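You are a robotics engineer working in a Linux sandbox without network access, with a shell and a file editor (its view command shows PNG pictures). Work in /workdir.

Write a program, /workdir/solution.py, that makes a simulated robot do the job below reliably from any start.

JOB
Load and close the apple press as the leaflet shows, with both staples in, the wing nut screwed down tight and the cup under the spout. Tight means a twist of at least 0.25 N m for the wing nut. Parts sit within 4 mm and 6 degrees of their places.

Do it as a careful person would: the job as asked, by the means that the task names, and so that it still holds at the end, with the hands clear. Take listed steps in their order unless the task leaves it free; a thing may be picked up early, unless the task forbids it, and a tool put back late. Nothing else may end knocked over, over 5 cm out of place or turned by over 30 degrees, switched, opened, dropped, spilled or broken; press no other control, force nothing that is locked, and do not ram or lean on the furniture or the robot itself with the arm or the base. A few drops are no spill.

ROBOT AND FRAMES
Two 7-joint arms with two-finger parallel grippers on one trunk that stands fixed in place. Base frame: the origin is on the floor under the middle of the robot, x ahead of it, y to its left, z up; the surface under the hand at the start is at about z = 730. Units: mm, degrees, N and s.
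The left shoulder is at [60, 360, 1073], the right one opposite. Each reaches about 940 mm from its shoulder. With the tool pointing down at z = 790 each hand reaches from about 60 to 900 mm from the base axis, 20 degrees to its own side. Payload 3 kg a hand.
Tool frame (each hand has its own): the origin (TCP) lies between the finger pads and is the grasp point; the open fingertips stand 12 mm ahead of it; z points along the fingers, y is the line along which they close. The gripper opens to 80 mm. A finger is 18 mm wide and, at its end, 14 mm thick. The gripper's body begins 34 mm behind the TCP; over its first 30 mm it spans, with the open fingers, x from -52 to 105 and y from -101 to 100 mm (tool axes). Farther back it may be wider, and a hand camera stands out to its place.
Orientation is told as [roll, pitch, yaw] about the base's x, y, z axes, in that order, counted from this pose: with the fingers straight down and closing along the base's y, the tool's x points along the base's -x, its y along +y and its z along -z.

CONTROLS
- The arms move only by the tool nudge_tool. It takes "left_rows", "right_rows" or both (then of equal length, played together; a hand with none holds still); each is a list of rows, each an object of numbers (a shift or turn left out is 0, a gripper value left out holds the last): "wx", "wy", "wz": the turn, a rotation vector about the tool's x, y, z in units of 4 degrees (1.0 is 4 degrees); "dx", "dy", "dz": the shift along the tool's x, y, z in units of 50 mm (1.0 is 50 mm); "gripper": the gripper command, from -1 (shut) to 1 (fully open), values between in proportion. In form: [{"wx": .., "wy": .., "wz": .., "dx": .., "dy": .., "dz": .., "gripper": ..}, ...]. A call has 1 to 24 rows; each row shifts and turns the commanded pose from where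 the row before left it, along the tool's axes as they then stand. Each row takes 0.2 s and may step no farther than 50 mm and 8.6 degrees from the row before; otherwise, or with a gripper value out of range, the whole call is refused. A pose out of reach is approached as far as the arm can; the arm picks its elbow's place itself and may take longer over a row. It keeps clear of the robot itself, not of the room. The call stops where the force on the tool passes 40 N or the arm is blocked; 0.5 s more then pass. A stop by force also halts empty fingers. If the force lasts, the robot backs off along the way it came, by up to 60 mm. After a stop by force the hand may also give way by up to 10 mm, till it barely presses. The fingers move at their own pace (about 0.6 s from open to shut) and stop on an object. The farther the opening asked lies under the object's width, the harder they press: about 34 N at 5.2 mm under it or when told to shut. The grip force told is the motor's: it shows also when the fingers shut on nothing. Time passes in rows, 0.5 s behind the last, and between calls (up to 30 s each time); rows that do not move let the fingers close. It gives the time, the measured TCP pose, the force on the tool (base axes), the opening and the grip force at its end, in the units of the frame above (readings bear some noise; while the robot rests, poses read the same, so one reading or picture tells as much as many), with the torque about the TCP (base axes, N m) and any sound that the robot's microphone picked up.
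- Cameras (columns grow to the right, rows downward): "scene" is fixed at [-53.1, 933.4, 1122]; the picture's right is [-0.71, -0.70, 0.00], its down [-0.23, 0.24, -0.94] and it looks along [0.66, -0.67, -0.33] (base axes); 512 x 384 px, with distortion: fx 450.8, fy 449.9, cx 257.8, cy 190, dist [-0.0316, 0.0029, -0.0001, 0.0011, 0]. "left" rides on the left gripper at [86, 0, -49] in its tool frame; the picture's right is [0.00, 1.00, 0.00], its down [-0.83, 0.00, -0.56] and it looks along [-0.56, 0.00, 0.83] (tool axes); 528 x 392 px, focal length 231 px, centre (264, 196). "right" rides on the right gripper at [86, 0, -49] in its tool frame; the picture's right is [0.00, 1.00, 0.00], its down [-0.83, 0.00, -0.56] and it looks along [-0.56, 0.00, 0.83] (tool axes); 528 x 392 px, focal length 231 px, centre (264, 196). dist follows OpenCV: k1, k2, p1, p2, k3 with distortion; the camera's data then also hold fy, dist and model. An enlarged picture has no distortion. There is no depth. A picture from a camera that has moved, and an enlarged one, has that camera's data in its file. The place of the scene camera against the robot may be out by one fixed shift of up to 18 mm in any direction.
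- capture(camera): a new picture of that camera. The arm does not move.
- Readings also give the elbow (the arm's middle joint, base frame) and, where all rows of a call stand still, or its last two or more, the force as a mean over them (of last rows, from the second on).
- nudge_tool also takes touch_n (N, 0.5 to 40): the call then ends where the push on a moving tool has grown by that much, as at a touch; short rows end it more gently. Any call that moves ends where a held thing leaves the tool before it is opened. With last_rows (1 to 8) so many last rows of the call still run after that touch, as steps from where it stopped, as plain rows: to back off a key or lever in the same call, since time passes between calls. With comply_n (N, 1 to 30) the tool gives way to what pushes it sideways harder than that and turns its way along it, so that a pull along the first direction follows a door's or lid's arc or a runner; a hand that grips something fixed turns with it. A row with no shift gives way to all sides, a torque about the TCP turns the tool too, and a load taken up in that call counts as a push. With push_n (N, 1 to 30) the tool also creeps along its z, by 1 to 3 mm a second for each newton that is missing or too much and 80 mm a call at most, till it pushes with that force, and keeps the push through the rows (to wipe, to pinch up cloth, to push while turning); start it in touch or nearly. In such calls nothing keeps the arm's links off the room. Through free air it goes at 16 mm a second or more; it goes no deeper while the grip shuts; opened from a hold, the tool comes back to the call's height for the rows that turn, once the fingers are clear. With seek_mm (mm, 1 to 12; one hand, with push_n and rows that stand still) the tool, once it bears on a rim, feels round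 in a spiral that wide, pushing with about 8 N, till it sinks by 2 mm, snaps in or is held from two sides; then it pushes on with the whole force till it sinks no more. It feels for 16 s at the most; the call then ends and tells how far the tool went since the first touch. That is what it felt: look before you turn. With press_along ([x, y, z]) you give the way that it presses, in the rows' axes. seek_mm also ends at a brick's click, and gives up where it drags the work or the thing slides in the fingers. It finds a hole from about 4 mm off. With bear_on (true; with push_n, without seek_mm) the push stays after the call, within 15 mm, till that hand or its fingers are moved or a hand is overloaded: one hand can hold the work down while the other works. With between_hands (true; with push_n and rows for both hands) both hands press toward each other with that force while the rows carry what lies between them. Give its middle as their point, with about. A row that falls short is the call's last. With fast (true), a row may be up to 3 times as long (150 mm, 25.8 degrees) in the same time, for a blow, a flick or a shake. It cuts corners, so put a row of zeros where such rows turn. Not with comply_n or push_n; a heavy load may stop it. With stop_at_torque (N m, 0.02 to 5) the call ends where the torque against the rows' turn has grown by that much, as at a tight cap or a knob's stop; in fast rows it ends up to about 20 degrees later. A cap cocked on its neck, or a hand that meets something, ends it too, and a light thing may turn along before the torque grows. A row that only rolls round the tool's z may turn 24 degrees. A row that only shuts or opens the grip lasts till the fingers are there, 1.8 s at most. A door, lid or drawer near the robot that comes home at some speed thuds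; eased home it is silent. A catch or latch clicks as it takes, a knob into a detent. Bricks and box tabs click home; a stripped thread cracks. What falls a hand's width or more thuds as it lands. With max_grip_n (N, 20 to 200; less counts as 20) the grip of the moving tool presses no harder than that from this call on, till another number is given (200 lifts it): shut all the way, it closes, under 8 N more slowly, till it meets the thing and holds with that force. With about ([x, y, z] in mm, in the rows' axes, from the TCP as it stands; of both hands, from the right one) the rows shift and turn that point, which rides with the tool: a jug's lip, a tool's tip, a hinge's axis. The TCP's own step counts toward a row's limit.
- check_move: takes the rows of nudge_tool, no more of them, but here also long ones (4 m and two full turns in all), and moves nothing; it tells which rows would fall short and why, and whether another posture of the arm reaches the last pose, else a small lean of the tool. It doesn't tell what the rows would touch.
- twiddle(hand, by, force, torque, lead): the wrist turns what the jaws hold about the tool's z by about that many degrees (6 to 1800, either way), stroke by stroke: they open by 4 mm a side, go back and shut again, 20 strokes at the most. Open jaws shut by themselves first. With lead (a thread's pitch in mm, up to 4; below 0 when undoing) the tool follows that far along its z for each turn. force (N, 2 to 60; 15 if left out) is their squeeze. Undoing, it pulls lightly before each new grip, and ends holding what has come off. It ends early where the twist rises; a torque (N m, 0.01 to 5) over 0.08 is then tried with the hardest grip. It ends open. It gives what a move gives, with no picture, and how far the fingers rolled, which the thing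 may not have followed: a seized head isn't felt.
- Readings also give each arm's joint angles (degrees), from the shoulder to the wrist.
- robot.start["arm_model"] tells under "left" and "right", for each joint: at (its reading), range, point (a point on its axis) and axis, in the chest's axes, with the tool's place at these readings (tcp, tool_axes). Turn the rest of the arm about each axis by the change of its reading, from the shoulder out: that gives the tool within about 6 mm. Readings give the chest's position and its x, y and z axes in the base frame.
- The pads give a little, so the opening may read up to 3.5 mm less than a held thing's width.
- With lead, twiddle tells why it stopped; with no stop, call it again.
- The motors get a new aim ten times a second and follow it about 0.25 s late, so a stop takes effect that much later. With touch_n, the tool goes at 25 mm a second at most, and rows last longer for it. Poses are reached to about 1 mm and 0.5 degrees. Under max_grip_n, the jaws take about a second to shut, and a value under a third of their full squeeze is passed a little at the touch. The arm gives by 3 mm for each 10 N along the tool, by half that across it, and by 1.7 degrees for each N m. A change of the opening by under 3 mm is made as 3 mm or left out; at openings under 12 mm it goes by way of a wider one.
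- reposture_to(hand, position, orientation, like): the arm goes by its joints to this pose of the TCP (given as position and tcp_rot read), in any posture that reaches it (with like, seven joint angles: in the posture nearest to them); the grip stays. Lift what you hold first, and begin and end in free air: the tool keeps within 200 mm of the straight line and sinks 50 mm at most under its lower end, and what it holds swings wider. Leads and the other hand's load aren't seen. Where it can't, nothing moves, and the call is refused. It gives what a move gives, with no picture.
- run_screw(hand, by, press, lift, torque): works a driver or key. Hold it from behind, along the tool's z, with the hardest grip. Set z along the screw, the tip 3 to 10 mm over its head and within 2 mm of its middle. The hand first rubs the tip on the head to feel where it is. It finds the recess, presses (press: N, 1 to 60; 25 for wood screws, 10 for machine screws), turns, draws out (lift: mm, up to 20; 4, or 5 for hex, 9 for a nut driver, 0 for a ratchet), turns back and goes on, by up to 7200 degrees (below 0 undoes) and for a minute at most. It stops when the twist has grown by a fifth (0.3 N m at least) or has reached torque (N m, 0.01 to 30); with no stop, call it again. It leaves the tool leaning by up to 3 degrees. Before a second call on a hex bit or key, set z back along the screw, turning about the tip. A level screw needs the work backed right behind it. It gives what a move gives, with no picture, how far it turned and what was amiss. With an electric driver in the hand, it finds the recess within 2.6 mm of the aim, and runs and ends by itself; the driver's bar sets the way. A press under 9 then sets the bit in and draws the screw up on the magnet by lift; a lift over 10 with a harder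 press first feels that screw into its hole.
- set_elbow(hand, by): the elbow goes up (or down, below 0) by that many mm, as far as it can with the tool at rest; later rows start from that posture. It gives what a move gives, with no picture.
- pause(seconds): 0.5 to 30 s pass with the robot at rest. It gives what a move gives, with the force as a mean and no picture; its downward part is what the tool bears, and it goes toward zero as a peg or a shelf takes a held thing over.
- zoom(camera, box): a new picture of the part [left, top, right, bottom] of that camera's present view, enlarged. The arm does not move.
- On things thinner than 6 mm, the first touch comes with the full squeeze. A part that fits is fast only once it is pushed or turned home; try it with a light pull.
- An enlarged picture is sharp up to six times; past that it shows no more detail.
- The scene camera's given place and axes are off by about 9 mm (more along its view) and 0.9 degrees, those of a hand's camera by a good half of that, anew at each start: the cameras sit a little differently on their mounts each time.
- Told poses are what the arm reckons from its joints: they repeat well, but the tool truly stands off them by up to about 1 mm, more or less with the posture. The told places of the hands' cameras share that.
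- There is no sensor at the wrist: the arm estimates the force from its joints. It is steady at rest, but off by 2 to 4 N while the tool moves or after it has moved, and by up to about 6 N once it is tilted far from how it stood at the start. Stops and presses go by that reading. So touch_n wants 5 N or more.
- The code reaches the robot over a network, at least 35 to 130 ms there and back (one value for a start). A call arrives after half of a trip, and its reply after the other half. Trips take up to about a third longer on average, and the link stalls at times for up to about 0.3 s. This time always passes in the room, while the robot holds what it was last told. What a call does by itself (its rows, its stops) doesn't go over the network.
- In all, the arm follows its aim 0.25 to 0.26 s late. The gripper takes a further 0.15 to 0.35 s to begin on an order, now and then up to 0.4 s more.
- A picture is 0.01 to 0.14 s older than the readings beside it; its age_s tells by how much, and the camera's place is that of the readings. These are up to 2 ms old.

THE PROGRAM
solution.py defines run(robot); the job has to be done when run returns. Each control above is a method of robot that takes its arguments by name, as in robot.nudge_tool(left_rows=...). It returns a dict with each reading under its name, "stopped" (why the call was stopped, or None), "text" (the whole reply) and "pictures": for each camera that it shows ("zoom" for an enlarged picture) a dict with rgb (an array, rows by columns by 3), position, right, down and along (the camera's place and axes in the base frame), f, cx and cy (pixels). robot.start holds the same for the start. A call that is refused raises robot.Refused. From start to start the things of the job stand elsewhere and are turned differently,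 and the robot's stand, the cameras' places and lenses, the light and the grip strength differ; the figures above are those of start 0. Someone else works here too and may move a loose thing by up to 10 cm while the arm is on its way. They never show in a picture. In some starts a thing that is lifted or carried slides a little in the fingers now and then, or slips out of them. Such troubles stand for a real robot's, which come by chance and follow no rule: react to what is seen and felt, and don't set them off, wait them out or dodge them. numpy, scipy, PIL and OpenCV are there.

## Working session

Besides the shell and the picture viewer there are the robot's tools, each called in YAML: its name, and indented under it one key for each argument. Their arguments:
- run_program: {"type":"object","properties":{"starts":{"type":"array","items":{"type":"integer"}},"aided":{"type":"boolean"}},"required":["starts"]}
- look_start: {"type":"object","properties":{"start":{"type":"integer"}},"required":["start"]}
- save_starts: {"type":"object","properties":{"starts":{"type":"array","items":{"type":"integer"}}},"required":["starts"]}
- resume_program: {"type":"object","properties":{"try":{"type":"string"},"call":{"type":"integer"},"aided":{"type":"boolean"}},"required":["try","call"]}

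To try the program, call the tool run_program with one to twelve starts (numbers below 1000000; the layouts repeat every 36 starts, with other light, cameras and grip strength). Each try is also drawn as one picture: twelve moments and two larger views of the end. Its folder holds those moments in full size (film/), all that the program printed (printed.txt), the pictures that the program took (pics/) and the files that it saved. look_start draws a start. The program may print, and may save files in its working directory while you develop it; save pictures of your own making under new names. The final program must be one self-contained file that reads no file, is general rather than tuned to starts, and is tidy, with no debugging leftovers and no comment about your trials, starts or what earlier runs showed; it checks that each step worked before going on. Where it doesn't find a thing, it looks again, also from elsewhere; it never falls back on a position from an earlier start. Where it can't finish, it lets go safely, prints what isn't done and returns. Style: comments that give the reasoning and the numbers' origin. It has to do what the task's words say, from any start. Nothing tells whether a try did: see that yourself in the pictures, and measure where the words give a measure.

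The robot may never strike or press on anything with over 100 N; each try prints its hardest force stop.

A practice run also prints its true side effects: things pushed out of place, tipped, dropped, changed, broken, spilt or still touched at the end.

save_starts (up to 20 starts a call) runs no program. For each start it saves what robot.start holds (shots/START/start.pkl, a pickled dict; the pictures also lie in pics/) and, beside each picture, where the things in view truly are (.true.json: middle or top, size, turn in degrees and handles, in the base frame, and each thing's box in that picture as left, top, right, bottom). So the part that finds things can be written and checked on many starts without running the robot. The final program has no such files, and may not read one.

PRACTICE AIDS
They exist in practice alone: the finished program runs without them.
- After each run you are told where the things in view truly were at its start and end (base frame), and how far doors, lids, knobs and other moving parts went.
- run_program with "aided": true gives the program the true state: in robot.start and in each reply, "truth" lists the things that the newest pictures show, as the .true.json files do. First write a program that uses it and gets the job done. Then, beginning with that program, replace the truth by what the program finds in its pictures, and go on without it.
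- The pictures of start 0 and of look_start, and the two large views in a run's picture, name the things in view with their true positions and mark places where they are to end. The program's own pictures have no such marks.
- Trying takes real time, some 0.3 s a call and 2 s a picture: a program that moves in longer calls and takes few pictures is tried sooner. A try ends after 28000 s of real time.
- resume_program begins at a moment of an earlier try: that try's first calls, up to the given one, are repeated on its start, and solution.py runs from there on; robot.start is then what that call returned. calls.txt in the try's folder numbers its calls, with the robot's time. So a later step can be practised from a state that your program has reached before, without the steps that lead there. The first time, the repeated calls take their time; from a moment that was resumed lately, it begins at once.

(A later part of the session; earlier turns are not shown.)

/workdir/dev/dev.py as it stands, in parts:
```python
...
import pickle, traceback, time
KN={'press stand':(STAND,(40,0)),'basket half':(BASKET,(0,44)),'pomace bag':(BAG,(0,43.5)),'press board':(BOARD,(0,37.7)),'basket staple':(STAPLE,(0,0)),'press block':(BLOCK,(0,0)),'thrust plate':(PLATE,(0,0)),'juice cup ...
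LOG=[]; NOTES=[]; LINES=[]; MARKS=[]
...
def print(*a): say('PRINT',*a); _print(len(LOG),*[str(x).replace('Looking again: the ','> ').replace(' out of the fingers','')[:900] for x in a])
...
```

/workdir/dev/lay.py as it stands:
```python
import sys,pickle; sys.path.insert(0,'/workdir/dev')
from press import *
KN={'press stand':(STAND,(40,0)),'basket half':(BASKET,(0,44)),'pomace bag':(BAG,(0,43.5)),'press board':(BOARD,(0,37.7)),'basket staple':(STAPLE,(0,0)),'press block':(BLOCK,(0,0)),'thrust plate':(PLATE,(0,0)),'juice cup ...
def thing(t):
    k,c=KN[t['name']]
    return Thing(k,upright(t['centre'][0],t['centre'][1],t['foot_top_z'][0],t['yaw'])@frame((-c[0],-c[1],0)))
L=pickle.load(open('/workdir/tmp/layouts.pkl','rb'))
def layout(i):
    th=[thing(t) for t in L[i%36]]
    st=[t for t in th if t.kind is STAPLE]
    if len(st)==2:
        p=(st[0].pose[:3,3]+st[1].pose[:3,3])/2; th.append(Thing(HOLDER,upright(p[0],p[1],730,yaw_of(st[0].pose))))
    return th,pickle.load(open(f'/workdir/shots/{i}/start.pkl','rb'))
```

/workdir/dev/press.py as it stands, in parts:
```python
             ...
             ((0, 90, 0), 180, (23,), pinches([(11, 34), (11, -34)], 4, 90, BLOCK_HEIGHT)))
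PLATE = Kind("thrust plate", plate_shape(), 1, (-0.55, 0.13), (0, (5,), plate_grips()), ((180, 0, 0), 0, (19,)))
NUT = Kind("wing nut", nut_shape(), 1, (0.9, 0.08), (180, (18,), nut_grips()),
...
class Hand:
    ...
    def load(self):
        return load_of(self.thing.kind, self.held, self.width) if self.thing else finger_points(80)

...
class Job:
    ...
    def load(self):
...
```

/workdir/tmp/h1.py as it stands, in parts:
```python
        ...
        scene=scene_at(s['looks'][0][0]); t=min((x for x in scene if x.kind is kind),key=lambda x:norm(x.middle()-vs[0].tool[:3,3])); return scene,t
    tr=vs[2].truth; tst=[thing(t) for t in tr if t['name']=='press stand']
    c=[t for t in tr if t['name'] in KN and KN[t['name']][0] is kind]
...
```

```bash
cd /workdir && cat dev/src/30_planning*
```

```text
# ---------------------------------------------------------------- reach and room

WRIST = 207.0  # behind the TCP, from the arm's model
# Balls of 62 mm radius cover wrist and forearm with some 10 mm to spare:
# so far towards the elbow, and so far to the side of its shell.
BULK, BALLS = 62.0, np.array([(0, 0), (0, 70), (75, 70), (150, 40), (220, 0), (300, 0)])
IMPOSSIBLE = 50.0  # the cost of a frame that the arm cannot reach


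class Arm:
    """The arm's kinematics from robot.start["arm_model"], for many postures at a time."""

    def __init__(self, start, hand):
        model = start["arm_model"][hand]
        chest = frame(start["chest position"], np.array(start["chest axes"]).T)
        self.at = np.array(model["at"], float)
        self.low, self.high = np.array(model["range"], float).T
        self.low[3] = 36  # the elbow's bend at which the arm is fully stretched
        self.points = apply(chest, model["point"])
        self.axes = np.array(model["axis"]) @ chest[:3, :3].T
        self.axes /= norm(self.axes, axis=1)[:, None]
        self.tool = chest @ frame(model["tcp"], Rotation.from_matrix(np.array(model["tool_axes"]).T).as_matrix())
        self.shoulder = self.points[0]
        self.balls = BALLS * [-1, 1] * np.sign(self.axes[4] @ (self.points[5] - self.points[3]))  # the arms are mirrored
        self.columns = np.array([apply(chest, start["arm_model"][side]["point"][0])[:2] for side in HANDS])
        self.easy = np.array([0, 10, 0, 110, 0, 70, (self.low[6] + self.high[6]) / 2])

    def forward(self, joints):
        """The tool's frame, and a point and the direction of each joint's axis."""
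        turn, shift = np.tile(np.eye(3), (len(joints), 1, 1)), np.zeros((len(joints), 3))
        points, axes = [], []
        for point, axis, angle in zip(self.points, self.axes, np.radians(joints - self.at).T):
            points.append(turn @ point + shift)
            axes.append(turn @ axis)
            cross = np.cross(np.eye(3), axis)
            turn = turn @ (np.eye(3) + np.sin(angle)[:, None, None] * cross
                           + (1 - np.cos(angle))[:, None, None] * (cross @ cross))
            shift = points[-1] - turn @ point
        tool = np.tile(np.eye(4), (len(joints), 1, 1))
        tool[:, :3, :3], tool[:, :3, 3] = turn @ self.tool[:3, :3], turn @ self.tool[:3, 3] + shift
        return tool, np.stack(points, 1), np.stack(axes, 1)

    def clear(self, tools):
        """Whether hand and wrist keep off the columns, 180 mm thick, that the two arms stand on."""
        probes = np.array([[0, 100, -70], [0, -100, -70], [110, 0, -50], [0, 0, -WRIST], [0, 0, -WRIST - 70]])
        points = np.einsum("nij,kj->nki", tools[:, :2, :3], probes) + tools[:, None, :2, 3]
        return (norm(points[:, :, None] - self.columns, axis=3).min(2) > [135, 135, 135, 195, 185]).all(1)

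    def approach(self, joints, goals, rounds, relax=0.0):
        """Damped least squares towards the goals; relax eases the posture meanwhile.

        Gives the joints and what is left of the way in mm (a degree counts as 5 mm).
        """
        for left in range(rounds, -1, -1):
            tool, points, axes = self.forward(joints)
            turn = Rotation.from_matrix(goals[:, :3, :3] @ tool[:, :3, :3].transpose(0, 2, 1)).as_rotvec()
            error = np.hstack([(goals[:, :3, 3] - tool[:, :3, 3]) / 300, turn])
            if left == 0:
                return joints, np.where(self.clear(goals), 300 * norm(error, axis=1), np.inf)
            jacobian = np.concatenate([np.cross(axes, tool[:, None, :3, 3] - points) / 300, axes], 2)
            stuck = np.minimum(joints - self.low, self.high - joints) < 0.5
            pull = np.zeros_like(joints)
            if left > 3:
                near = np.clip(25 - (joints - self.low), 0, 25) - np.clip(25 - (self.high - joints), 0, 25)
                pull = relax * np.radians((self.easy - joints) * [0.1, 0.3, 1, 0, 0.15, 0.1, 0] + near)
            weighted = jacobian * np.where(stuck, 0.1, 1)[..., None]
            wanted = error - np.einsum("nji,nj->ni", jacobian, pull)
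            gram = jacobian.transpose(0, 2, 1) @ weighted + 3e-4 * np.eye(6)
            step = np.degrees(pull + (weighted @ np.linalg.solve(gram, wanted[..., None]))[..., 0])
            step *= np.minimum(1, 20 / (np.abs(step).max(1, keepdims=True) + 1e-9))
            joints = np.clip(joints + step, self.low, self.high)

    def strain(self, joints, miss, relief):
        """0 for an easy posture, more near the joints' ends or with the forearm near a thing, else infinite."""
        room = np.minimum(joints - self.low, self.high - joints)
        tight = (np.clip(1 - room / [25, 25, 25, 22, 25, 25, 25], 0, 1) ** 2).max(1)
        elbow_out = np.abs(np.sin(np.radians(joints[:, 1])) * np.sin(np.radians(joints[:, 2])))
        _, points, axes = self.forward(joints)
        gap = relief.distance(points[:, 5, None] + self.balls @ axes[:, 4:6]).min(1) - BULK
        near = 3 * np.clip(1 - gap / 45, 0, 1) ** 2 + np.clip(10 - gap, 0, 14)
        cost = 3 * tight + 1.5 * elbow_out + (joints[:, 4] / 120) ** 2 + near
        return np.where((miss < 1.5) & (room.min(1) > 1.5) & (gap > -4), cost, np.inf)

    def solve(self, goals, relief):
        """An elbow-up posture for each goal, and its strain."""
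        goals = np.asarray(goals)
        wrist = goals[:, :3, 3] - WRIST * goals[:, :3, 2] - self.shoulder
        bearing = np.degrees(np.arctan2(wrist[:, 1], wrist[:, 0]))
        heading = np.degrees(np.arctan2(-goals[:, 0, 1], goals[:, 1, 1]))
        seed = np.tile(self.easy, (len(goals), 1))
        seed[:, 0] = bearing * np.sign(self.axes[0, 2])
        seed[:, 6] += wrap((heading - bearing) * np.sign(self.axes[6, 2]) - self.easy[6])
        joints, miss = self.approach(np.clip(seed, self.low + 5, self.high - 5), goals, 30, relax=0.3)
        return joints, self.strain(joints, miss, relief)

    def follow(self, joints, paths, relief):
        """The last postures and all strains along paths of frames, moving as little as the robot's control does."""
        joints, strains = np.broadcast_to(joints, (len(paths), 7)), []
        for goals in np.asarray(paths).transpose(1, 0, 2, 3):
            joints, miss = self.approach(joints, goals, 3)
            strains.append(self.strain(joints, miss, relief))
        return joints, np.stack(strains, 1)

    def best_way(self, joints, start, path, relief, load):
        """The easiest way from start to a path that the arm then follows: its cost, its frames, the last posture."""
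        ways, costs = zip(*ways_over(relief, start, path[0], load))
        postures, strains = self.follow(joints, [way + path for way in ways], relief)
        beyond = np.isinf(strains)
        strains[beyond] = 0
        costs = costs + IMPOSSIBLE * beyond.sum(1) + strains[:, -len(path):].max(1) + 0.3 * strains.max(1)
        best = costs.argmin()
        return costs[best], ways[best], postures[best]

    def roll_room(self, joints):
        """How far the tool can still roll forwards about its z, till the last joint is 30 degrees from its end."""
        forwards = self.axes[6] @ self.tool[:3, 2] > 0
        return (self.high[6] - joints[6] if forwards else joints[6] - self.low[6]) - 30

    def gate(self, pose):
        """A frame turned like this one, within easy reach and 110 mm above the screw."""
        wrist = (pose[:3, 3] - WRIST * pose[:3, 2] - self.shoulder)[:2]
        pull = wrist * (np.clip(norm(wrist), 330, 520) / norm(wrist) - 1)
        return shifted(at_height(pose, TABLE + SCREW_TOP + 110), *pull)


class Relief:
    """The heights of all things over a grid. Grips come and go vertically, so this is all they need."""

    CELL = 2.0
    CORNER = np.array([-200.0, -1100.0])
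    SHAPE = (750, 1250)

    def __init__(self, things):
        self.heights = np.full(self.SHAPE, TABLE, np.float32)
        self.grown = {}
        for thing in things:
            for solid in thing.kind.shape.solids:
                self.add(solid, thing.pose)
        self.tree = cKDTree(np.vstack([np.zeros((0, 3))] + [apply(thing.pose, thing.kind.points) for thing in things]))

    def add(self, solid, pose):
        cells = (apply(pose, solid.corners)[:, :2] - self.CORNER) / self.CELL
        low = np.clip(np.floor(cells.min(0)).astype(int), 0, self.SHAPE)
        high = np.clip(np.ceil(cells.max(0)).astype(int) + 1, 0, self.SHAPE)
        grid = np.mgrid[low[0]:high[0], low[1]:high[1]].transpose(1, 2, 0) * self.CELL + self.CORNER
        planes = solid.planes @ inv(pose)
        level = -(grid @ planes[:, :2].T + planes[:, 3]) / (planes[:, 2] + 1e-9)
        top, bottom = level[..., planes[:, 2] >= -1e-9].min(-1), level[..., planes[:, 2] < -1e-9].max(-1)
        patch = self.heights[low[0]:high[0], low[1]:high[1]]
        np.maximum(patch, np.where(top >= bottom, top, 0), out=patch, casting="unsafe")

    def distance(self, points):
        """How far the points are from the table or the nearest thing."""
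        return np.minimum(self.tree.query(points, distance_upper_bound=2 * BULK)[0], points[..., 2] - TABLE)

    def under(self, points, margin):
        """The greatest height within margin of each point, sideways."""
        if margin not in self.grown:
            size = 2 * int(round(margin / self.CELL)) + 1
            self.grown[margin] = cv2.dilate(self.heights, cv2.getStructuringElement(cv2.MORPH_ELLIPSE, (size, size)))
        cells = np.clip(np.rint((points[..., :2] - self.CORNER) / self.CELL), 0, np.subtract(self.SHAPE, 1)).astype(int)
        return self.grown[margin][cells[..., 0], cells[..., 1]]

    def clearance(self, poses, points, margin):
        """For each pose, how high its points stay above all that is within margin of them sideways."""
        return np.array([(moved[:, 2] - self.under(moved, margin)).min() for moved in (apply(pose, points) for pose in poses)])

    def crowding(self, tool, opening):
        """0 where the hand has ample room, more where it has little, infinite where it does not fit."""
        if (self.clearance([tool], finger_points(opening), 0)[0] < 0.5
                or self.clearance([tool], HOUSING_POINTS, 2)[0] < 2):
            return np.inf
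        tight = [self.clearance([tool], finger_points(opening), 2)[0] < 0.5,
                 self.clearance([tool], HOUSING_POINTS, 6)[0] < 4,
                 self.clearance([tool], HOUSING_POINTS, 12)[0] < 4]
        return float(np.dot(tight, [1.0, 1.0, 0.4]))


# ---------------------------------------------------------------- planning a transfer

HOVER = 60.0  # the look before a grip is taken from this far above it
LIFT = 40.0  # a part is lifted straight by this much; that draws a staple out of its holder
RELEASE = 8.0  # the jaws open by this much to let go
OPENINGS = (26.0, 12.0)  # and by this much more than the part's width to take it
DETOUR = 2.5  # the cost of putting a part down on the way, on the scale of strain and crowding
AWKWARD = 6.5  # a detour is weighed once the straight transfer costs more than this
DESPERATE = 16.0  # and dragging once that does too
MEETING_POINTS = ((490, -60, TABLE + 180), (490, -30, TABLE + 280), (490, 0, TABLE + 380))  # both arms reach here
WAIT = 220.0  # the hands wait this far back from where they meet
# A way at best stays above the tallest loose part wherever that may stand. For more cost it
# goes as high as the screw, for the forearm's sake, or hugs the table, for the reach's.
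FLOORS = ((TABLE + BASKET_HEIGHT, 0.0), (TABLE + SCREW_TOP, 0.3), (TABLE, 0.8))


class Goal:
    """A pose for a part and the way in to it: on the table, or at a place, riding with the stand."""

    def __init__(self, pose, place=None, stand=None):
        self.own, self.place, self.stand = pose, place, stand
        self.entry, self.rise, self.fall = (place.entry, place.rise, place.fall) if place else ((0, 0), LIFT, 0.0)

    def at(self, x=0.0, y=0.0, z=0.0):
        return (self.stand.pose if self.place else np.eye(4)) @ shifted(self.own, x, y, z)

    def above(self):
        return self.at(z=self.rise)

    def outside(self):
        return self.at(*self.entry, self.rise)

    def crowding(self, grip, relief):
        """The worst crowding of the hand where it lets go and on its level way in."""
        cost = relief.crowding(self.at(z=self.fall) @ grip.tool, min(grip.span + RELEASE, 80))
        for share in np.linspace(1, 0, int(norm(self.entry) / 8), endpoint=False):
            if np.isfinite(cost):
                cost = max(cost, relief.crowding(self.at(*share * np.array(self.entry), self.rise) @ grip.tool, grip.span))
        return cost

    def paths(self, start, grip, load, relief):
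        """The tool's paths from a grip at start to the release, with their costs."""
        for way, cost in ways_over(relief, shifted(start, z=LIFT), self.outside() @ grip.tool, load):
            yield [*way, self.above() @ grip.tool, self.at() @ grip.tool], cost


class Drag(Goal):
    """A pose to which a part is drawn over the table, by shut fingers that bear on its top."""

    def paths(self, start, grip, load, relief):
        path = [between(start, self.at() @ grip.tool, share) for share in np.linspace(0.1, 1, 10)]
        if all(np.isfinite(relief.crowding(tool, 0)) for tool in path):
            yield path, 0.0


class Meeting(Goal):
    """A pose in the air at which the other hand takes a part over, to carry it onward to a goal or the table."""

    def __init__(self, pose, giving, hand, grip, onward):
        super().__init__(pose)
        self.hand, self.grip, self.onward = hand, grip, onward
        self.back = -WAIT * (pose @ giving.tool)[:3, 2]

    def above(self):
        return self.at(*self.back / 2)

    def outside(self):
        return self.at(*self.back)


@dataclass
class Plan:
    """One transfer: a hand takes a thing with a grip and carries it to a goal."""

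    hand: str
    thing: Thing
    grip: Grip
    opening: float
    goal: Goal
    cost: float
    strain: float = 0.0
    joints: np.ndarray = None  # at the start of the path
    path: list = None  # of the tool, from above the grip to the release


def ways_over(relief, start, end, load):
    """Ways up, across and down again, with their costs.

    They turn either way round and keep the hand and the points of its load 16 mm clear of all things.
    """
    points = np.vstack([HOUSING_POINTS, load])
    short = yaw_of(frame(axes=end[:3, :3] @ start[:3, :3].T))
    for turn in [short] + [short - np.sign(short) * 360] * int(abs(short) > 25):
        rest = frame(end[:3, 3], rot([0, 0, -turn]) @ end[:3, :3])
        line = [between(start, rest, share) for share in np.linspace(0, 1, 49)]
        line = [frame(pose[:3, 3], rot([0, 0, k / 48 * turn]) @ pose[:3, :3]) for k, pose in enumerate(line)]
        gaps = relief.clearance(line, points, 16)
        lowest = np.array([(points @ pose[2, :3]).min() + pose[2, 3] for pose in line])
        for floor, cost in FLOORS:
            heights = np.array(line)[:, 2, 3] + np.maximum(16 - np.minimum(gaps, lowest - floor), 0)
< truncated lines 280-293 >
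...):
    return tool @ frame((0, 0, -distance))


def hands_clash(first, first_width, second, second_width, margin):
    """Whether two hands on one part come within margin of each other, also while one opens and backs away."""
    near = HOUSING_POINTS[HOUSING_POINTS[:, 2] > -130]
    for still, still_width, moving, width in ((first, first_width, second, second_width),
                                              (second, second_width, first, first_width)):
        for back, extra in ((0, 0), (0, OPENINGS[1]), (12, OPENINGS[1]), (30, OPENINGS[1]), (60, OPENINGS[1])):
            points = apply(inv(still) @ backed(moving, back), np.vstack([near, finger_points(width + extra)]))
            if in_hand(points, still_width, margin).any():
                return True
    return False


@cache
def go_together(giving, taking):
    return not hands_clash(giving.tool, giving.width, taking.tool, taking.width, 5.0)


class Planner:
    """Picks hand, grip and way. A choice is a pair of a hand and a grip."""

    def __init__(self, arms):
        self.arms = arms

    def choose(self, things, parts, goals, table):
        """Plans that bring one of the parts to one of the goals, or a stage towards it."""
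        kind, everything = parts[0].kind, Relief(things)
        direct = self.gives(goals, kind.upright.choices, Relief(besides(things, *parts)))
        plans, stages = [], {}
        for part in parts:
            relief = Relief(besides(things, part))
            takes = {(hand, grip): take for (hand, grip), take in self.takes([part.pose], part.rest.choices, everything)[0].items()
                     if not grip.skew or relief.clearance([grip.swung(part.pose)], kind.points, 4)[0] > -1}
            gives = direct if part.rest is kind.upright else self.meetings(part, direct, relief)
            plans += self.route(self.pair(part, takes, gives), relief)
            stages[part] = takes, gives, relief
        if min((plan.cost for plan in plans), default=np.inf) > AWKWARD:
            plans += [plan for part in parts for plan in self.via_table(part, *stages[part], table)]
        if direct and min((plan.cost for plan in plans), default=np.inf) > DESPERATE:
            plans += [plan for part in parts for plan in self.drags(part, stages[part][2], everything, table)]
        return plans

    def strains(self, choices, tools, relief):
        """For each choice, the worst strain among its tool frames."""
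        strains = np.full(len(choices), np.inf)
        for hand, arm in self.arms.items():
            own = [i for i, choice in enumerate(choices) if choice[0] == hand]
            if own:
                _, each = arm.solve(np.concatenate([tools[i] for i in own]), relief)
                strains[own] = each.reshape(len(own), -1).max(1)
        return strains

    def takes(self, poses, choices, relief):
        """For a part at each of the poses, {choice: (opening, cost)} of the choices that fit."""
        options, tools = [], []
        for index, pose in enumerate(poses):
            fits = {grip: self.opening(pose, grip, relief) for grip in {grip: None for _, grip in choices}}
            for choice in choices:
                if fits[choice[1]]:
                    options.append((index, choice, *fits[choice[1]]))
                    tools.append([shifted(pose @ choice[1].tool, z=z) for z in (0, HOVER)])
        found = [{} for _ in poses]
        for (index, choice, opening, cost), strain in zip(options, self.strains([o[1] for o in options], tools, relief)):
            if np.isfinite(strain):
                found[index][choice] = opening, cost + strain
        return found

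    @staticmethod
    def opening(pose, grip, relief):
        """The widest opening with which the grip fits, and its cost; None if it does not fit."""
        for extra in OPENINGS:
            opening = min(80.0, grip.span + extra) if grip.width else 0.0
            cost = relief.crowding(pose @ grip.tool, opening)
            if np.isfinite(cost):
                return opening, grip.cost + cost + (OPENINGS[0] - extra) / 20
        return None

    def gives(self, goals, choices, relief):
        """{choice: [(goal, cost)]} of the choices that can put a part down at one of the goals."""
        options, tools = [], []
        for goal in goals:
            fits = {grip: goal.crowding(grip, relief) for grip in {grip: None for _, grip in choices}
                    if grip.exact or not goal.place}
            for choice in choices:
                if np.isfinite(fits.get(choice[1], np.inf)):
                    options.append((choice, goal, fits[choice[1]]))
                    tools.append([goal.at() @ choice[1].tool, shifted(goal.outside() @ choice[1].tool, z=20)])
        found = {}
        for (choice, goal, cost), strain in zip(options, self.strains([o[0] for o in options], tools, relief)):
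            if np.isfinite(strain):
                found.setdefault(choice, []).append((goal, cost + strain))
        return found

    @staticmethod
    def pair(thing, takes, gives):
        return [Plan(choice[0], thing, choice[1], opening, goal, cost + more)
                for choice, (opening, cost) in takes.items() for goal, more in gives.get(choice, [])]

    def route(self, plans, relief, tries=20):
        """Those of the cheapest plans for one thing whose whole path the arm can follow."""
        routed = []
        for hand, arm in self.arms.items():
            tried = []
            for plan in sorted((plan for plan in plans if plan.hand == hand), key=lambda plan: plan.cost)[:tries]:
                take = plan.thing.pose @ plan.grip.tool
                load = load_of(plan.thing.kind, inv(plan.grip.tool), plan.grip.span)
                tried += [replace(plan, cost=plan.cost + cost, path=[shifted(take, z=HOVER), take, *path])
                          for path, cost in plan.goal.paths(take, plan.grip, load, relief)]
            if tried:
                starts, _ = arm.solve([plan.path[0] for plan in tried], relief)
                strains = arm.follow(starts, [plan.path for plan in tried], relief)[1].max(1)
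                routed += [replace(plan, joints=start, strain=strain, cost=plan.cost + strain)
                           for plan, start, strain in zip(tried, starts, strains) if np.isfinite(strain)]
        return routed

    def via_table(self, thing, takes, gives, relief, table):
        """The first legs of transfers in which the thing is put down on a free spot and taken anew."""
        onward = {choice: min(cost for _, cost in found) for choice, found in gives.items()}
        first = best_choices({choice: cost for choice, (_, cost) in takes.items()})
        goals, later = table_goals(thing.kind, thing.rest, relief, table), {}
        for goal, retakes in zip(goals, self.takes([goal.at() for goal in goals], best_choices(onward), relief)):
            if thing.rest is STAPLE.upright:
                later[goal] = 4 * DETOUR  # it falls over there, and has to be handed over
            elif retakes:
                later[goal] = DETOUR * (1 + thing.detours) + min(cost + onward[choice] for choice, (_, cost) in retakes.items())
        plans = self.pair(thing, takes, self.gives(list(later), first, relief))
        return self.route([replace(plan, cost=plan.cost + later[plan.goal]) for plan in plans], relief)

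    def drags(self, thing, relief, everything, table):
        """Plans that draw a thing over the table to where a grip fits it."""
        shape, middle = thing.kind.shape, thing.middle()
        corners = apply(thing.pose, shape.corners)
        length = max((thing.pose[:3, :3] * np.ptp(shape.corners, axis=0)).T * [1, 1, 0], key=norm)
        ways = np.array([rot([0, 0, turn]) @ length for turn in range(0, 360, 30)]) / norm(length)
        # The first 15 mm are not checked: the thing may touch what it has come to lie against.
        moves = [(k, shifted(thing.pose, *ways[k] * far)) for k, far in itertools.product(range(12), (30, 60, 100))
                 if relief.clearance([shifted(thing.pose, *ways[k] * step) for step in range(15, far + 10, 10)],
                                     thing.kind.points, 2).min() > -1
                 and cv2.pointPolygonTest(np.float32(table), (middle + ways[k] * far)[:2], True) > shape.radius]
        retakes = self.takes([pose for _, pose in moves], thing.rest.choices, relief)
        foot, plans = corners[corners[:, 2] < corners[:, 2].min() + 8], []
        for spot in middle + np.outer([0, 0.3, -0.3], length):
            top = Relief([thing]).under(spot, 10)
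            # The thing tips unless its foot reaches ahead of the push and its weight by the friction (0.45) times the height.
            ahead = ((foot - (2 * spot + middle) / 3) @ ways.T).max(0)
            grips = [Grip(*spot[:2], top + 1, heading, lean, 0, norm(spot - middle) / 30)
                     for heading, lean in itertools.product(range(0, 360, 30), (0, -20, 20, -40, 40)) if ahead.min() > 0]
            for grip in grips:
                grip.tool, grip.rest = inv(thing.pose) @ grip.tool, thing.rest
            takes = self.takes([thing.pose], list(itertools.product(HANDS, grips)), everything)[0]
            goals = [(Drag(pose), DETOUR * (3 + thing.detours) + min(cost for _, cost in found.values()))
                     for (k, pose), found in zip(moves, retakes) if found and ahead[k] > 0.45 * (top - TABLE)]
            plans += self.pair(thing, takes, dict.fromkeys(takes, goals))
        return self.route(plans, relief, tries=100)

    def free_spot(self, hand, grip, thing, relief, table):
        """A goal on the table for a thing that is held already; a little above it if the hand does not get so low."""
        goals = table_goals(thing.kind, grip.rest, relief, table)
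        for height in (0, 10, 20, 30):
            for found in self.gives([Goal(goal.at(z=height)) for goal in goals], [(hand, grip)], relief).values():
                return min(found, key=lambda pair: pair[1] + np.dot(apart(pair[0].at(), thing.pose), [1 / 300, 1 / 120]))[0]
        raise Trouble(f"there is no room to put the {thing.kind.name} down", thing)

    def meetings(self, part, direct, relief):
        """Like gives, for a part that has tipped over.

        One hand cannot right it so near the table. So it hands the part over in the air, and
        the other takes it with a grip for the upright part: at best one that reaches a goal directly.
        """
        alone = Thing(part.kind, upright(0, 0, TABLE + 200, 0))
        onward, own = {}, Relief([alone])
        for hand, grip in part.kind.upright.choices:
            if grip.exact and ((hand, grip) in direct or part.kind is not STAPLE) and self.opening(alone.pose, grip, own):
                goal, cost = min(direct.get((hand, grip), [(None, DETOUR + 3)]), key=lambda option: option[1])
                onward[hand, grip] = goal, grip.cost + cost
        ranked, options = sorted(onward, key=lambda choice: onward[choice][1]), []
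        for hand, grip in (choice for choice in part.rest.choices if choice[1].exact):
            for taker in itertools.islice((other for other in ranked if other[0] != hand and go_together(grip, other[1])), 3):
                goal, cost = onward[taker]
                options += [((hand, grip), Meeting(pose, grip, *taker, goal), cost + (pose[2, 3] - TABLE) / 250)
                            for pose in meeting_poses(**{hand: grip.tool, taker[0]: taker[1].tool})]
        costs = np.array([cost for _, _, cost in options])
        for choices in ([choice for choice, _, _ in options], [(meeting.hand, meeting.grip) for _, meeting, _ in options]):
            tools = [meeting.at() @ grip.tool for (_, meeting, _), (_, grip) in zip(options, choices)]
            costs += self.strains(choices, [[tool, backed(tool, WAIT)] for tool in tools], relief)
        found = {}
        for index in np.argsort(costs)[:np.isfinite(costs).sum()]:
            choice, meeting, _ = options[index]
            tools = (backed(meeting.at() @ grip.tool, back) for grip in (choice[1], meeting.grip) for back in (0, WAIT / 2))
            if len(found.get(choice, [])) < 2 and relief.clearance(tools, HOUSING_POINTS, 16).min() > 25:
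                found.setdefault(choice, []).append((meeting, costs[index]))
        return found

    def viewpoints(self, point, relief, count=4):
        """A hand, and frames from which its camera sees the point from sides that differ."""
        tools = [frame(point, tool_axes(heading, lean)) @ frame(-CAMERA[:3, 3] - distance * SIGHT)
                 for heading, lean, distance in itertools.product(range(-180, 180, 30), (0, -18, 25), (250, 340))]
        tools = np.array(tools)[relief.clearance(tools, np.vstack([HOUSING_POINTS, finger_points(80)]), 16) > 40]
        sights, tours = tools[:, :3, :3] @ SIGHT, []
        for hand, arm in self.arms.items():
            costs = arm.solve(tools, relief)[1] + norm(tools[:, :3, 3] - point, axis=1) / 100
            chosen, total = [], 0.0
            while len(chosen) < count and np.isfinite(costs).any():
                chosen.append(costs.argmin())
                total += costs.min()
                costs = costs + 8 * np.exp(-(norm(sights - sights[chosen[-1]], axis=1) / 0.45) ** 2)
            tours.append((total if chosen else np.inf, hand, sorted(set(chosen))))
        _, hand, chosen = min(tours)
        return hand, tools[chosen]


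def meeting_poses(left, right):
    """Poses for a part at which two hands, given in its frame, come from their own sides."""
    across = Rotation.align_vectors([[0, 1, 0]], [right[:3, 2] - left[:3, 2]])[0].as_matrix()
    for spin, point in itertools.product(range(0, 360, 30), MEETING_POINTS):
        axes = rot([0, spin, 0]) @ across
        if axes[2] @ left[:3, 2] < 0.1:
            yield frame(point, axes) @ frame(-(left[:3, 3] + right[:3, 3]) / 2)


def best_choices(costs, count=6):
    """The cheapest few choices of each hand."""
    ranked = sorted(costs, key=costs.get)
    return [choice for hand in HANDS for choice in [choice for choice in ranked if choice[0] == hand][:count]]


def table_goals(kind, rest, relief, table, count=20):
    """Goals all ways round on spots within the table's outline, spread out and with the most room."""
    free, radius = np.zeros(Relief.SHAPE, np.uint8), kind.shape.radius
    cv2.fillConvexPoly(free, np.int32((table - Relief.CORNER) / Relief.CELL)[:, ::-1].copy(), 1)
    room = np.minimum(cv2.distanceTransform(free * (relief.heights <= TABLE), cv2.DIST_L2, 5) * Relief.CELL, radius + 90)
    spots = []
    while len(spots) < count and room.max() > radius + 12:
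        i, j = np.unravel_index(room.argmax(), room.shape)
        spots.append(np.array([i, j]) * Relief.CELL + Relief.CORNER)
        cv2.circle(room, (int(j), int(i)), int(110 / Relief.CELL), 0, -1)
    return [Goal(rest.at(*spot, TABLE, yaw)) for spot in spots for yaw in range(0, rest.period or 30, 30)]
```

```bash
cd /workdir && export OMP_NUM_THREADS=1 OPENBLAS_NUM_THREADS=1 && cat tmp/h3.py && python tmp/h3.py 027_start101:469 027_start101:493 027_start101:523 027_start101:525
```

```text
import sys; sys.path.insert(0,'/workdir/dev')
from logs import *
ims=[]
for a in sys.argv[1:]:
    run,c=a.split(':'); c=int(c)
    LOG,NOTES,model,MARKS=load(run); k=[i for i,n in enumerate(NOTES) if n[0]==c][0]
    v=view_at(LOG,NOTES[k]); sc=scene_at(NOTES[k]); nx=scene_at(NOTES[k+1])
    th=things_in([v.truth]); th=[t for t in th if norm(t.middle()-v.tool[:3,3])<300]
    held=min(sc,key=lambda t:norm(t.middle()-v.tool[:3,3]))
    show=[t for t in sc if t.kind is STAND or t.place]+[held]
    raw=cv2.resize(v.rgb,None,fx=1.5,fy=1.5,interpolation=cv2.INTER_CUBIC)
    ims+= [label(raw,a),cv2.resize(draw(v,show,scale=3,gamma=1),raw.shape[1::-1],interpolation=cv2.INTER_AREA)]
montage(ims,2,gamma=0.85)
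```

View /workdir/tmp/a.png

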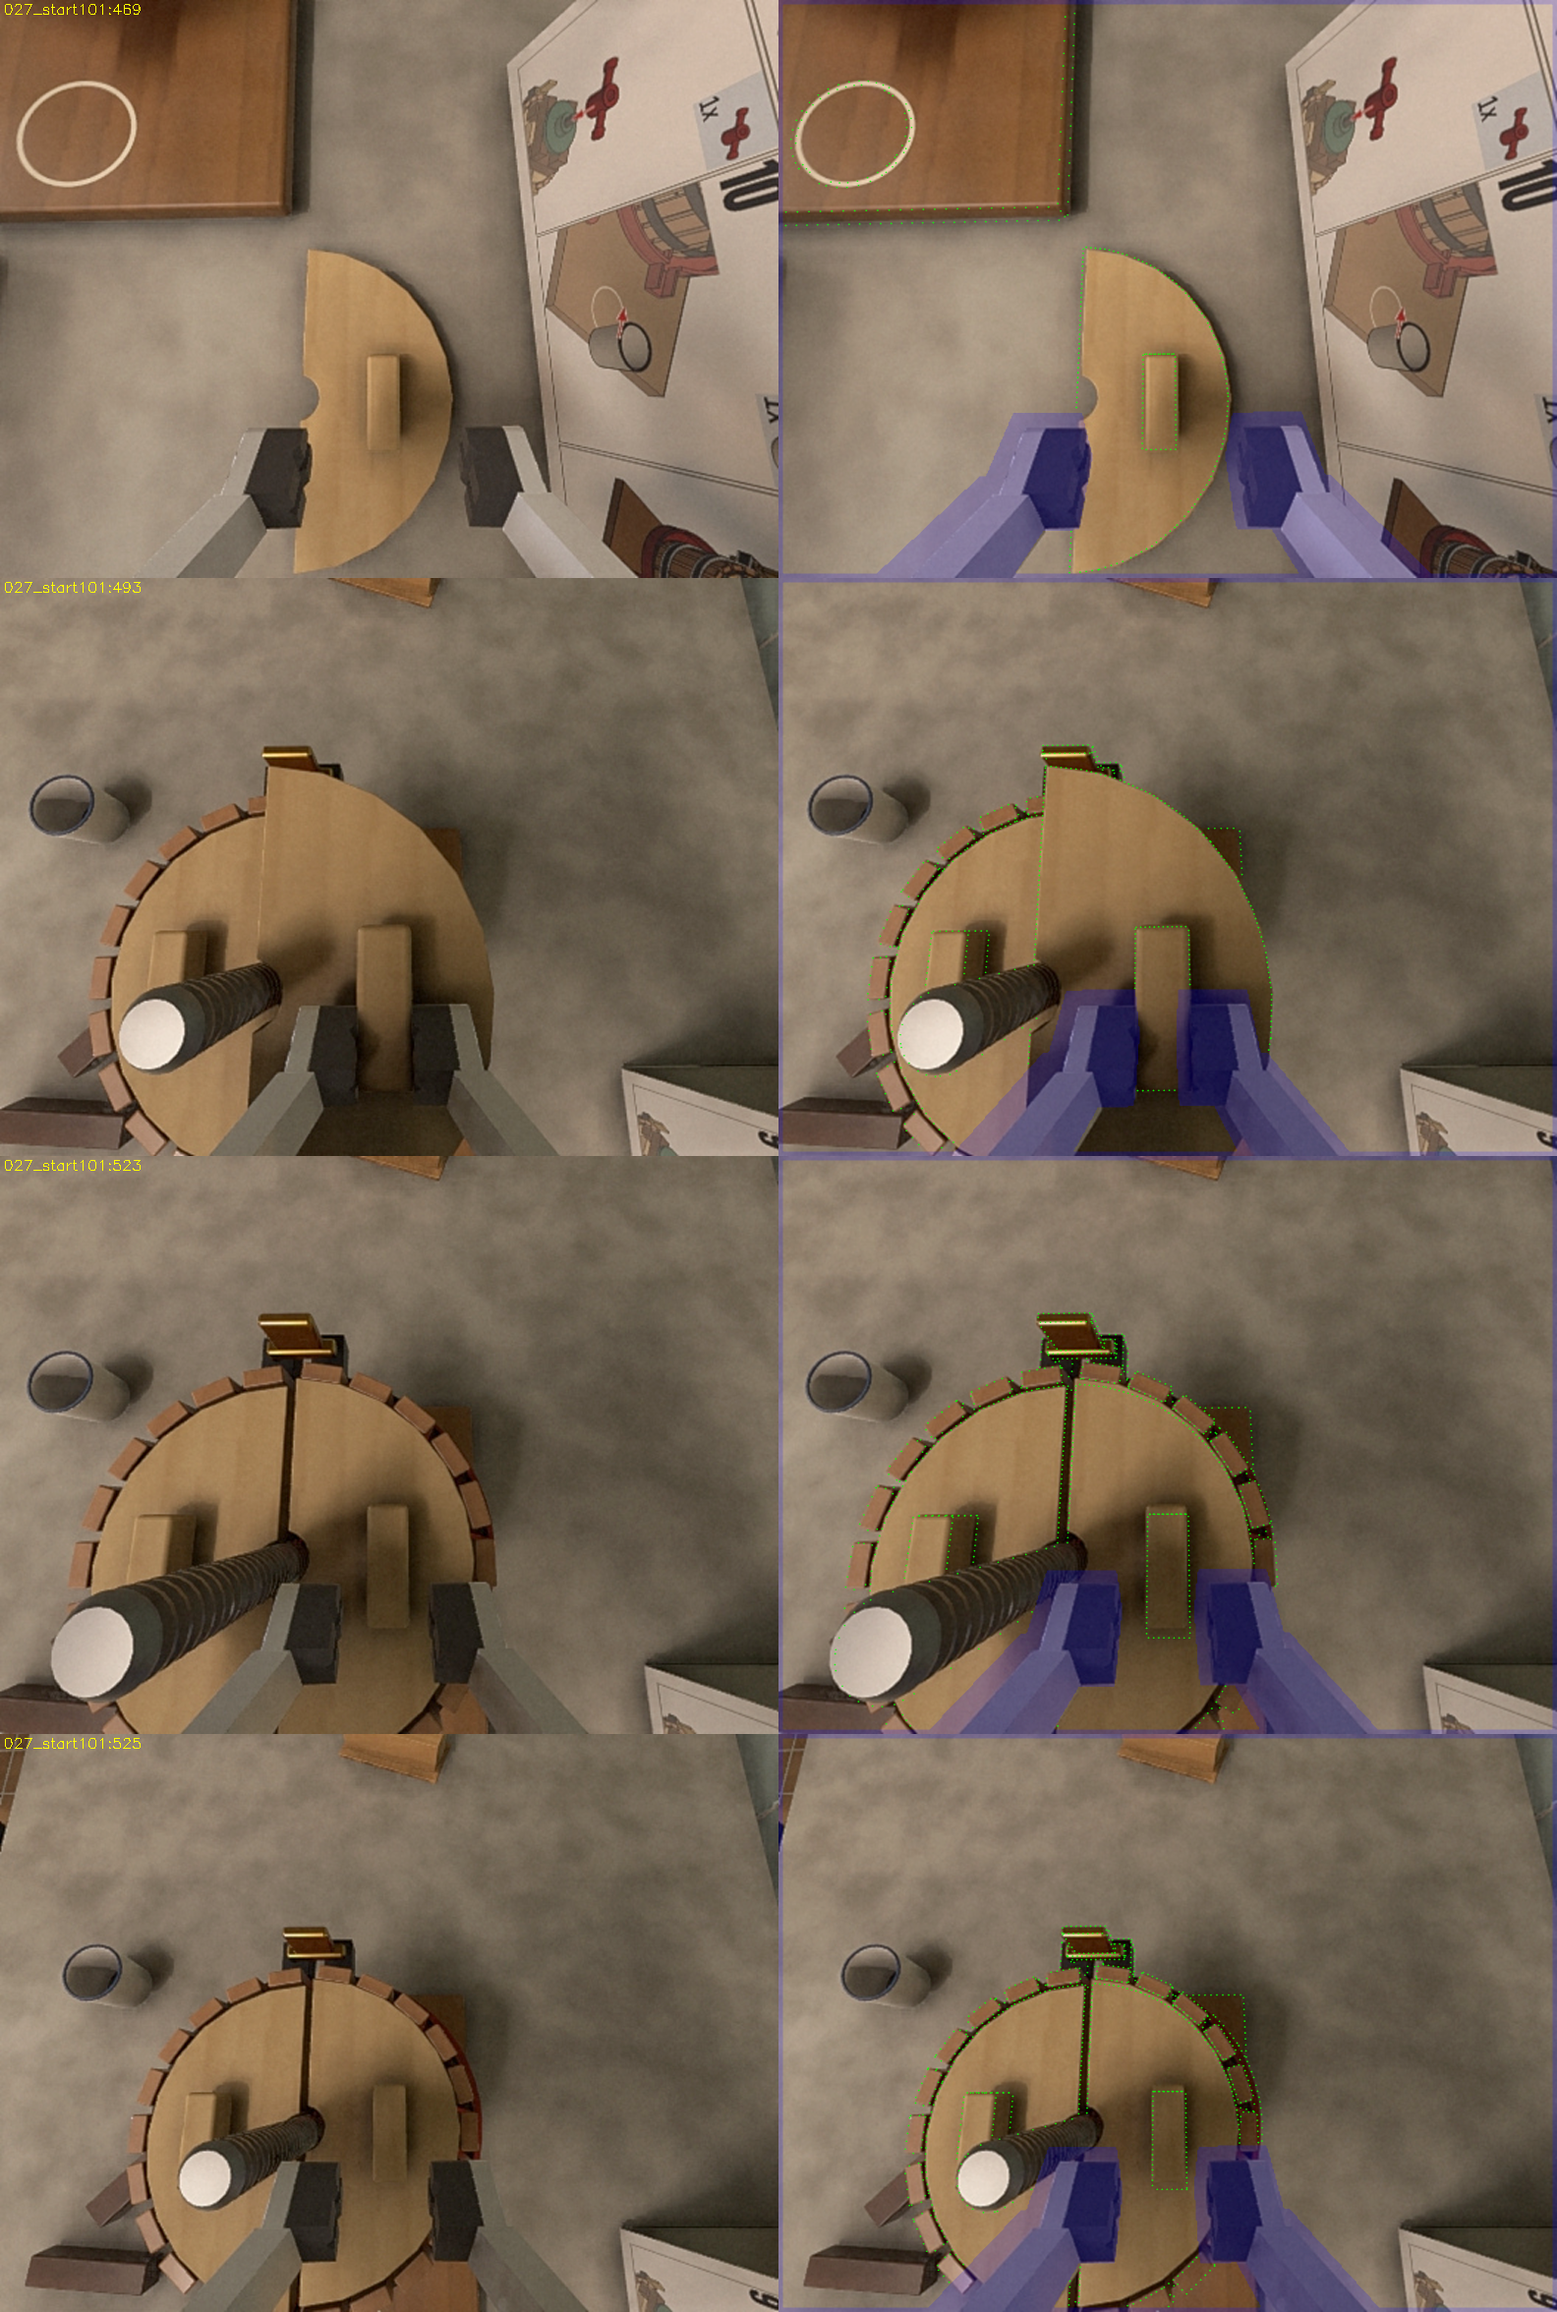

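```bash
cd /workdir && ls runs/027_start101 | head -20; ls runs/027_start101/film | head -30; tail -5 runs/027_start101/printed.txt; cat dev/logs.py | head -60
```

```text
calls.txt
dev.txt
film
film.png
log.pkl
pics
printed.txt
solution.py
00_0s.png
01_44s.png
02_116s.png
03_170s.png
04_265s.png
05_392s.png
06_487s.png
07_668s.png
08_924s.png
09_1150s.png
10_1347s.png
11_1509s.png
498 high board
506 high board
512 high board
614 > block slipped.
939 The press is loaded and closed, the wing nut is tight and the cup is under the spout.
import sys,pickle,glob; sys.path.insert(0,'/workdir/dev')
from lay import *
def load(run):
    return pickle.load(open(glob.glob(f'/workdir/runs/{run}/log.pkl')[0] if glob.glob(f'/workdir/runs/{run}/log.pkl') else glob.glob(f'/workdir/runs/{run}*/log.pkl')[0],'rb'))
def montage(ims,cols,name='/workdir/tmp/a.png',gamma=0.75):
    ims=[(255*(np.asarray(i)[...,::-1]/255.)**gamma).astype(np.uint8) for i in ims]
    while len(ims)%cols: ims.append(np.zeros_like(ims[0]))
    cv2.imwrite(name,np.vstack([np.hstack(ims[i:i+cols]) for i in range(0,len(ims),cols)]))
def label(im,t):
    im=np.ascontiguousarray(im).copy(); cv2.putText(im,str(t),(3,14),0,0.5,(255,255,0),1); return im
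def things_in(truths):
    th=[]
    for tr in truths:
        for t in tr:
            if t['name'] in KN:
                x=thing(t)
                if not any(y.kind is x.kind and norm(y.middle()-x.middle())<15 for y in th): th.append(x)
    st=[t for t in th if t.kind is STAPLE]
    if len(st)==2:
        p=(st[0].pose[:3,3]+st[1].pose[:3,3])/2; th.append(Thing(HOLDER,upright(p[0],p[1],730,yaw_of(st[0].pose))))
    return th
def survey(LOG,notes):
    ns=[n for n in notes if n[1]=='survey']
    return [(n[2],LOG[n[0]-1][2]['pictures'][n[2]],n[6],n[7]) for n in ns],things_in([LOG[n[0]-1][2]['truth'] for n in ns])
def draw(view,things,scene=None,scale=2,gamma=0.8):
    im=cv2.resize(view.rgb,None,fx=scale,fy=scale,interpolation=cv2.INTER_CUBIC).copy()
    im=(255*(im/255.)**gamma).astype(np.uint8)
    m=cv2.resize(view.free,None,fx=scale,fy=scale)<0.5; im[m]=(im[m]*0.8+[0,0,50]).astype(np.uint8)
    for t in things:
        P,px,n=view.trace(t,things if scene is None else scene)
        for u in px: cv2.circle(im,tuple(int(x) for x in np.round(((u+.5)*scale-.5)*4)),4,(0,255,0),-1,cv2.LINE_AA,2)
    return im
def mkview(pic,cam,tool,w):
    v=View(pic,cam,tool,w); v.rgb=pic['rgb']; return v
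def f1(v,n=1): return np.round(np.array(v,float),n).tolist()
def six(T): return np.r_[T[:3,3],rotvec(T[:3,:3])]
RUNS=['018_start%d'%s for s in (40,41,42,43,44,45,47,48)]
def shots(LOG,notes,cams,tags=None,kinds=None):
    holder=[t for t in survey(LOG,notes)[1] if t.kind is HOLDER]
    for n in notes:
        if (tags is None or n[1] in tags) and (kinds is None or n[3] in kinds):
            r=LOG[n[0]-1][2]; th=[]
            for t in r['truth']:
                if t['name'] in KN:
                    x=thing(t); x.tilt=t['tilt']; x.truth=t; th.append(x)
            for h in holder: h.tilt=0
            yield n,mkview(r['pictures'][n[2]],cams[n[2]],n[6],n[7]),th+holder
def refcams(run):
    d=pickle.load(open('/workdir/tmp/refcams.pkl','rb'))[run]; cams={h:Camera() for h in HANDS}
    for h in HANDS: cams[h].pose=d[h]
    return cams
KINDS={k.name:k for k in (STAND,LEAFLET,HOLDER,BAG,BASKET,STAPLE,BOARD,BLOCK,PLATE,NUT,CUP)}
def view_at(LOG,n,cams=None):
    "n = note of the 019+ format"
    pic=dict(LOG[n[0]-1][2]['pictures'][n[1]]); pic['rgb']=cv2.imdecode(pic['rgb'],1)
    if cams: cam=cams[n[1]]
    else: cam=Camera(); cam.pose,cam.tint=n[4],n[5]
    v=mkview(pic,cam,n[2],n[3]); v.truth=LOG[n[0]-1][2].get('truth',[]); v.call=n[0]; return v
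def scene_at(n):
    th=[]
```

```bash
cd /workdir && export OMP_NUM_THREADS=1 OPENBLAS_NUM_THREADS=1 && cat > tmp/end.py <<'EOF'
# usage: tmp/end.py RUN... (aided logs: last sighting of each part)  or  tmp/end.py - < text of "truly, at the end" lines
import sys,re,glob,pickle,numpy as np
NOM={'pomace bag':[(0,43.5,117,180),(0,-43.5,117,0)],'basket half':[(0,44,120,180),(0,-44,120,0)],'basket staple':[(95,0,150,0),(-95,0,150,0)],
 'press board':[(0,37.7,168,180),(0,-37.7,168,0)],'press block':[(40,0,177,0),(-40,0,177,0),(0,30,199,90),(0,-30,199,90)],'thrust plate':[(0,0,220,None)],'wing nut':[(0,0,245,None)],'juice cup':[(146,0,40,None)]}
def report(tag,items):
    st=[i for i in items if i[0]=='press stand'][0]; a=np.radians(st[2]); R=np.array([[np.cos(a),np.sin(a),0],[-np.sin(a),np.cos(a),0],[0,0,1]])
    o=np.array([*(np.array(st[1][:2])-40*R[0,:2]),730]); out=[]; worst=0; n=0
    for name,noms in NOM.items():
        s=''
        for nom in noms:
            c=[(R@(np.array(p)-o)-nom[:3],y) for k,p,y in items if k==name]
            c=[x for x in c if np.linalg.norm(x[0])<20]
            if not c: s+=' MISSING'; continue
            d,y=min(c,key=lambda x:np.linalg.norm(x[0])); t=0 if nom[3] is None else (y-st[2]-nom[3]+90)%180-90; n+=1
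            if name in('pomace bag','basket half','press board') : d=d*[1,np.sign(nom[1]),1]
            worst=max(worst,np.linalg.norm(d)); s+=f" {d[0]:.0f},{d[1]:.1f}"+(f",z{d[2]:.0f}" if abs(d[2])>0.6 else '')+(f",{t:.0f}°" if abs(t)>1.5 else '')
        out.append(name.split()[1][:3]+s)
    print(tag,f'n{n} worst {worst:.1f} |',' |'.join(out))
if sys.argv[1]=='-':
    for k,l in enumerate(x for x in sys.stdin if 'middle' in x):
        report(l.split()[0],[(m[0].strip(),[float(v) for v in m[1].split(',')],float(m[2])) for m in re.findall(r'([a-z ]+) middle \[([^\]]*)\], turned (\S+) deg',l.split('):')[-1] if '):' in l else l[l.index(' '):])])
else:
    for run in sys.argv[1:]:
        for f in sorted(glob.glob(f'/workdir/runs/{run}*/log.pkl')):
            LOG=pickle.load(open(f,'rb'))[0]; items=[]
            for tool,a,d in LOG[::-1]:
                for t in (d.get('truth') or []) if tool=='capture' else []:
                    if not any(i[0]==t['name'] and np.linalg.norm(np.subtract(i[1],t['centre']))<20 for i in items) and (t['name']!='press stand' or not any(i[0]=='press stand' for i in items)): items.append((t['name'],t['centre'],t['yaw']))
            if items: report(f.split('/')[-2],items)
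EOF
python tmp/end.py 024 025 027
```

```text
024_start105 n15 worst 4.6 | bag -0,0.9 -2,-4.0 |hal -0,1.4 -2,-1.4 |sta -2,0.1 0,2.7 |boa -1,0.7 -1,-1.1 |blo 0,0.0 -2,-0.1 -1,1.4 -2,0.4,z-1 |pla -1,-0.6 |nut -0,0.4 |cup -1,0.3
024_start96 n15 worst 2.9 | bag -0,0.9 -0,-2.9,-2° |hal 2,0.4 0,-0.4 |sta 2,0.0 2,1.6 |boa 1,1.7 1,-2.0 |blo 1,1.0 2,0.7 2,1.3 -0,0.4 |pla 1,0.4 |nut -0,0.4 |cup 0,-0.7
025_start101 n0 worst 0.0 | bag MISSING MISSING |hal MISSING MISSING |sta MISSING MISSING |boa MISSING MISSING |blo MISSING MISSING MISSING MISSING |pla MISSING |nut MISSING |cup MISSING
025_start106 n15 worst 4.8 | bag -1,-1.6 -1,-0.3 |hal -0,-1.1 -1,1.2 |sta 0,-2.1 1,-1.0 |boa 1,-1.7 -4,2.7,-4° |blo 0,-2.0,-2° 0,-3.2,-2° 0,-1.0 1,-1.1 |pla 1,-1.0 |nut -0,-0.1 |cup 0,0.6
025_start107 n15 worst 10.2 | bag 0,-1.2 -1,-1.8 |hal 1,0.3 -0,-1.3 |sta -1,-0.1 1,1.7 |boa 0,0.6 -0,0.0 |blo 0,0.0 -0,-0.4 0,-0.7 -0,0.3 |pla -0,0.3 |nut -0,0.3 |cup -5,8.8
025_start73 n15 worst 2.1 | bag -1,-2.0 1,-0.1 |hal -0,-0.3 -0,-0.4 |sta -0,0.5 0,-0.4 |boa -0,0.9 -0,-0.2 |blo -1,-1.2 -1,-0.1 -1,-0.6 -0,-1.4 |pla -1,-0.1 |nut -1,-0.1 |cup 0,1.5
025_start82 n15 worst 2.8 | bag -1,-0.5 2,-1.3 |hal 0,0.1 0,-0.6 |sta 1,0.9 1,0.0 |boa 1,-0.6 1,0.6 |blo 2,0.2 2,-1.2 3,1.3 2,-0.1 |pla 1,-0.1 |nut -0,-0.2 |cup 1,0.1
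025_start94 n15 worst 2.2 | bag -0,-1.8 -1,-1.2 |hal -0,-1.3 -1,0.3 |sta -1,-1.9 -0,-1.6 |boa -0,-1.0 0,-0.4 |blo -1,0.0 -0,-1.6 -0,0.7 -1,-1.3 |pla -0,-0.3 |nut -0,-0.3 |cup 0,0.1
027_start101 n15 worst 3.2 | bag 2,-2.5 -1,-0.5 |hal -1,-1.0 -0,1.0 |sta -1,-2.0 0,-1.0 |boa -2,-0.7 1,0.3 |blo 1,-1.0 1,-2.0 1,-2.0 2,-1.0 |pla -0,-1.0 |nut 0,0.0 |cup 0,1.0
027_start107 n15 worst 2.8 | bag -0,-0.8 -2,-2.2 |hal 1,-0.3 0,-0.7 |sta 0,0.0 0,1.4 |boa 1,1.0 0,-1.4 |blo 0,-0.0 1,1.4 1,0.7 0,1.7 |pla 0,0.7 |nut -0,-0.3 |cup 0,0.1
027_start130 n15 worst 2.4 | bag -2,-0.8 1,-0.2 |hal -0,-1.3 0,-0.7 |sta 0,1.0 1,-0.7 |boa -0,0.0 0,-0.4 |blo 0,-0.0 1,-0.6 -0,0.7 1,-0.3 |pla 0,0.7 |nut -0,-0.3 |cup -1,-0.8
027_start135 n15 worst 2.0 | bag 1,0.3 1,-0.1 |hal 0,0.9 -0,-1.7 |sta 0,-0.8 1,0.4 |boa -1,-0.8 0,-0.4 |blo 1,-0.1 -1,1.7 -0,-1.1 -0,-0.3 |pla 1,0.7 |nut -0,-0.2 |cup -1,-1.3
```

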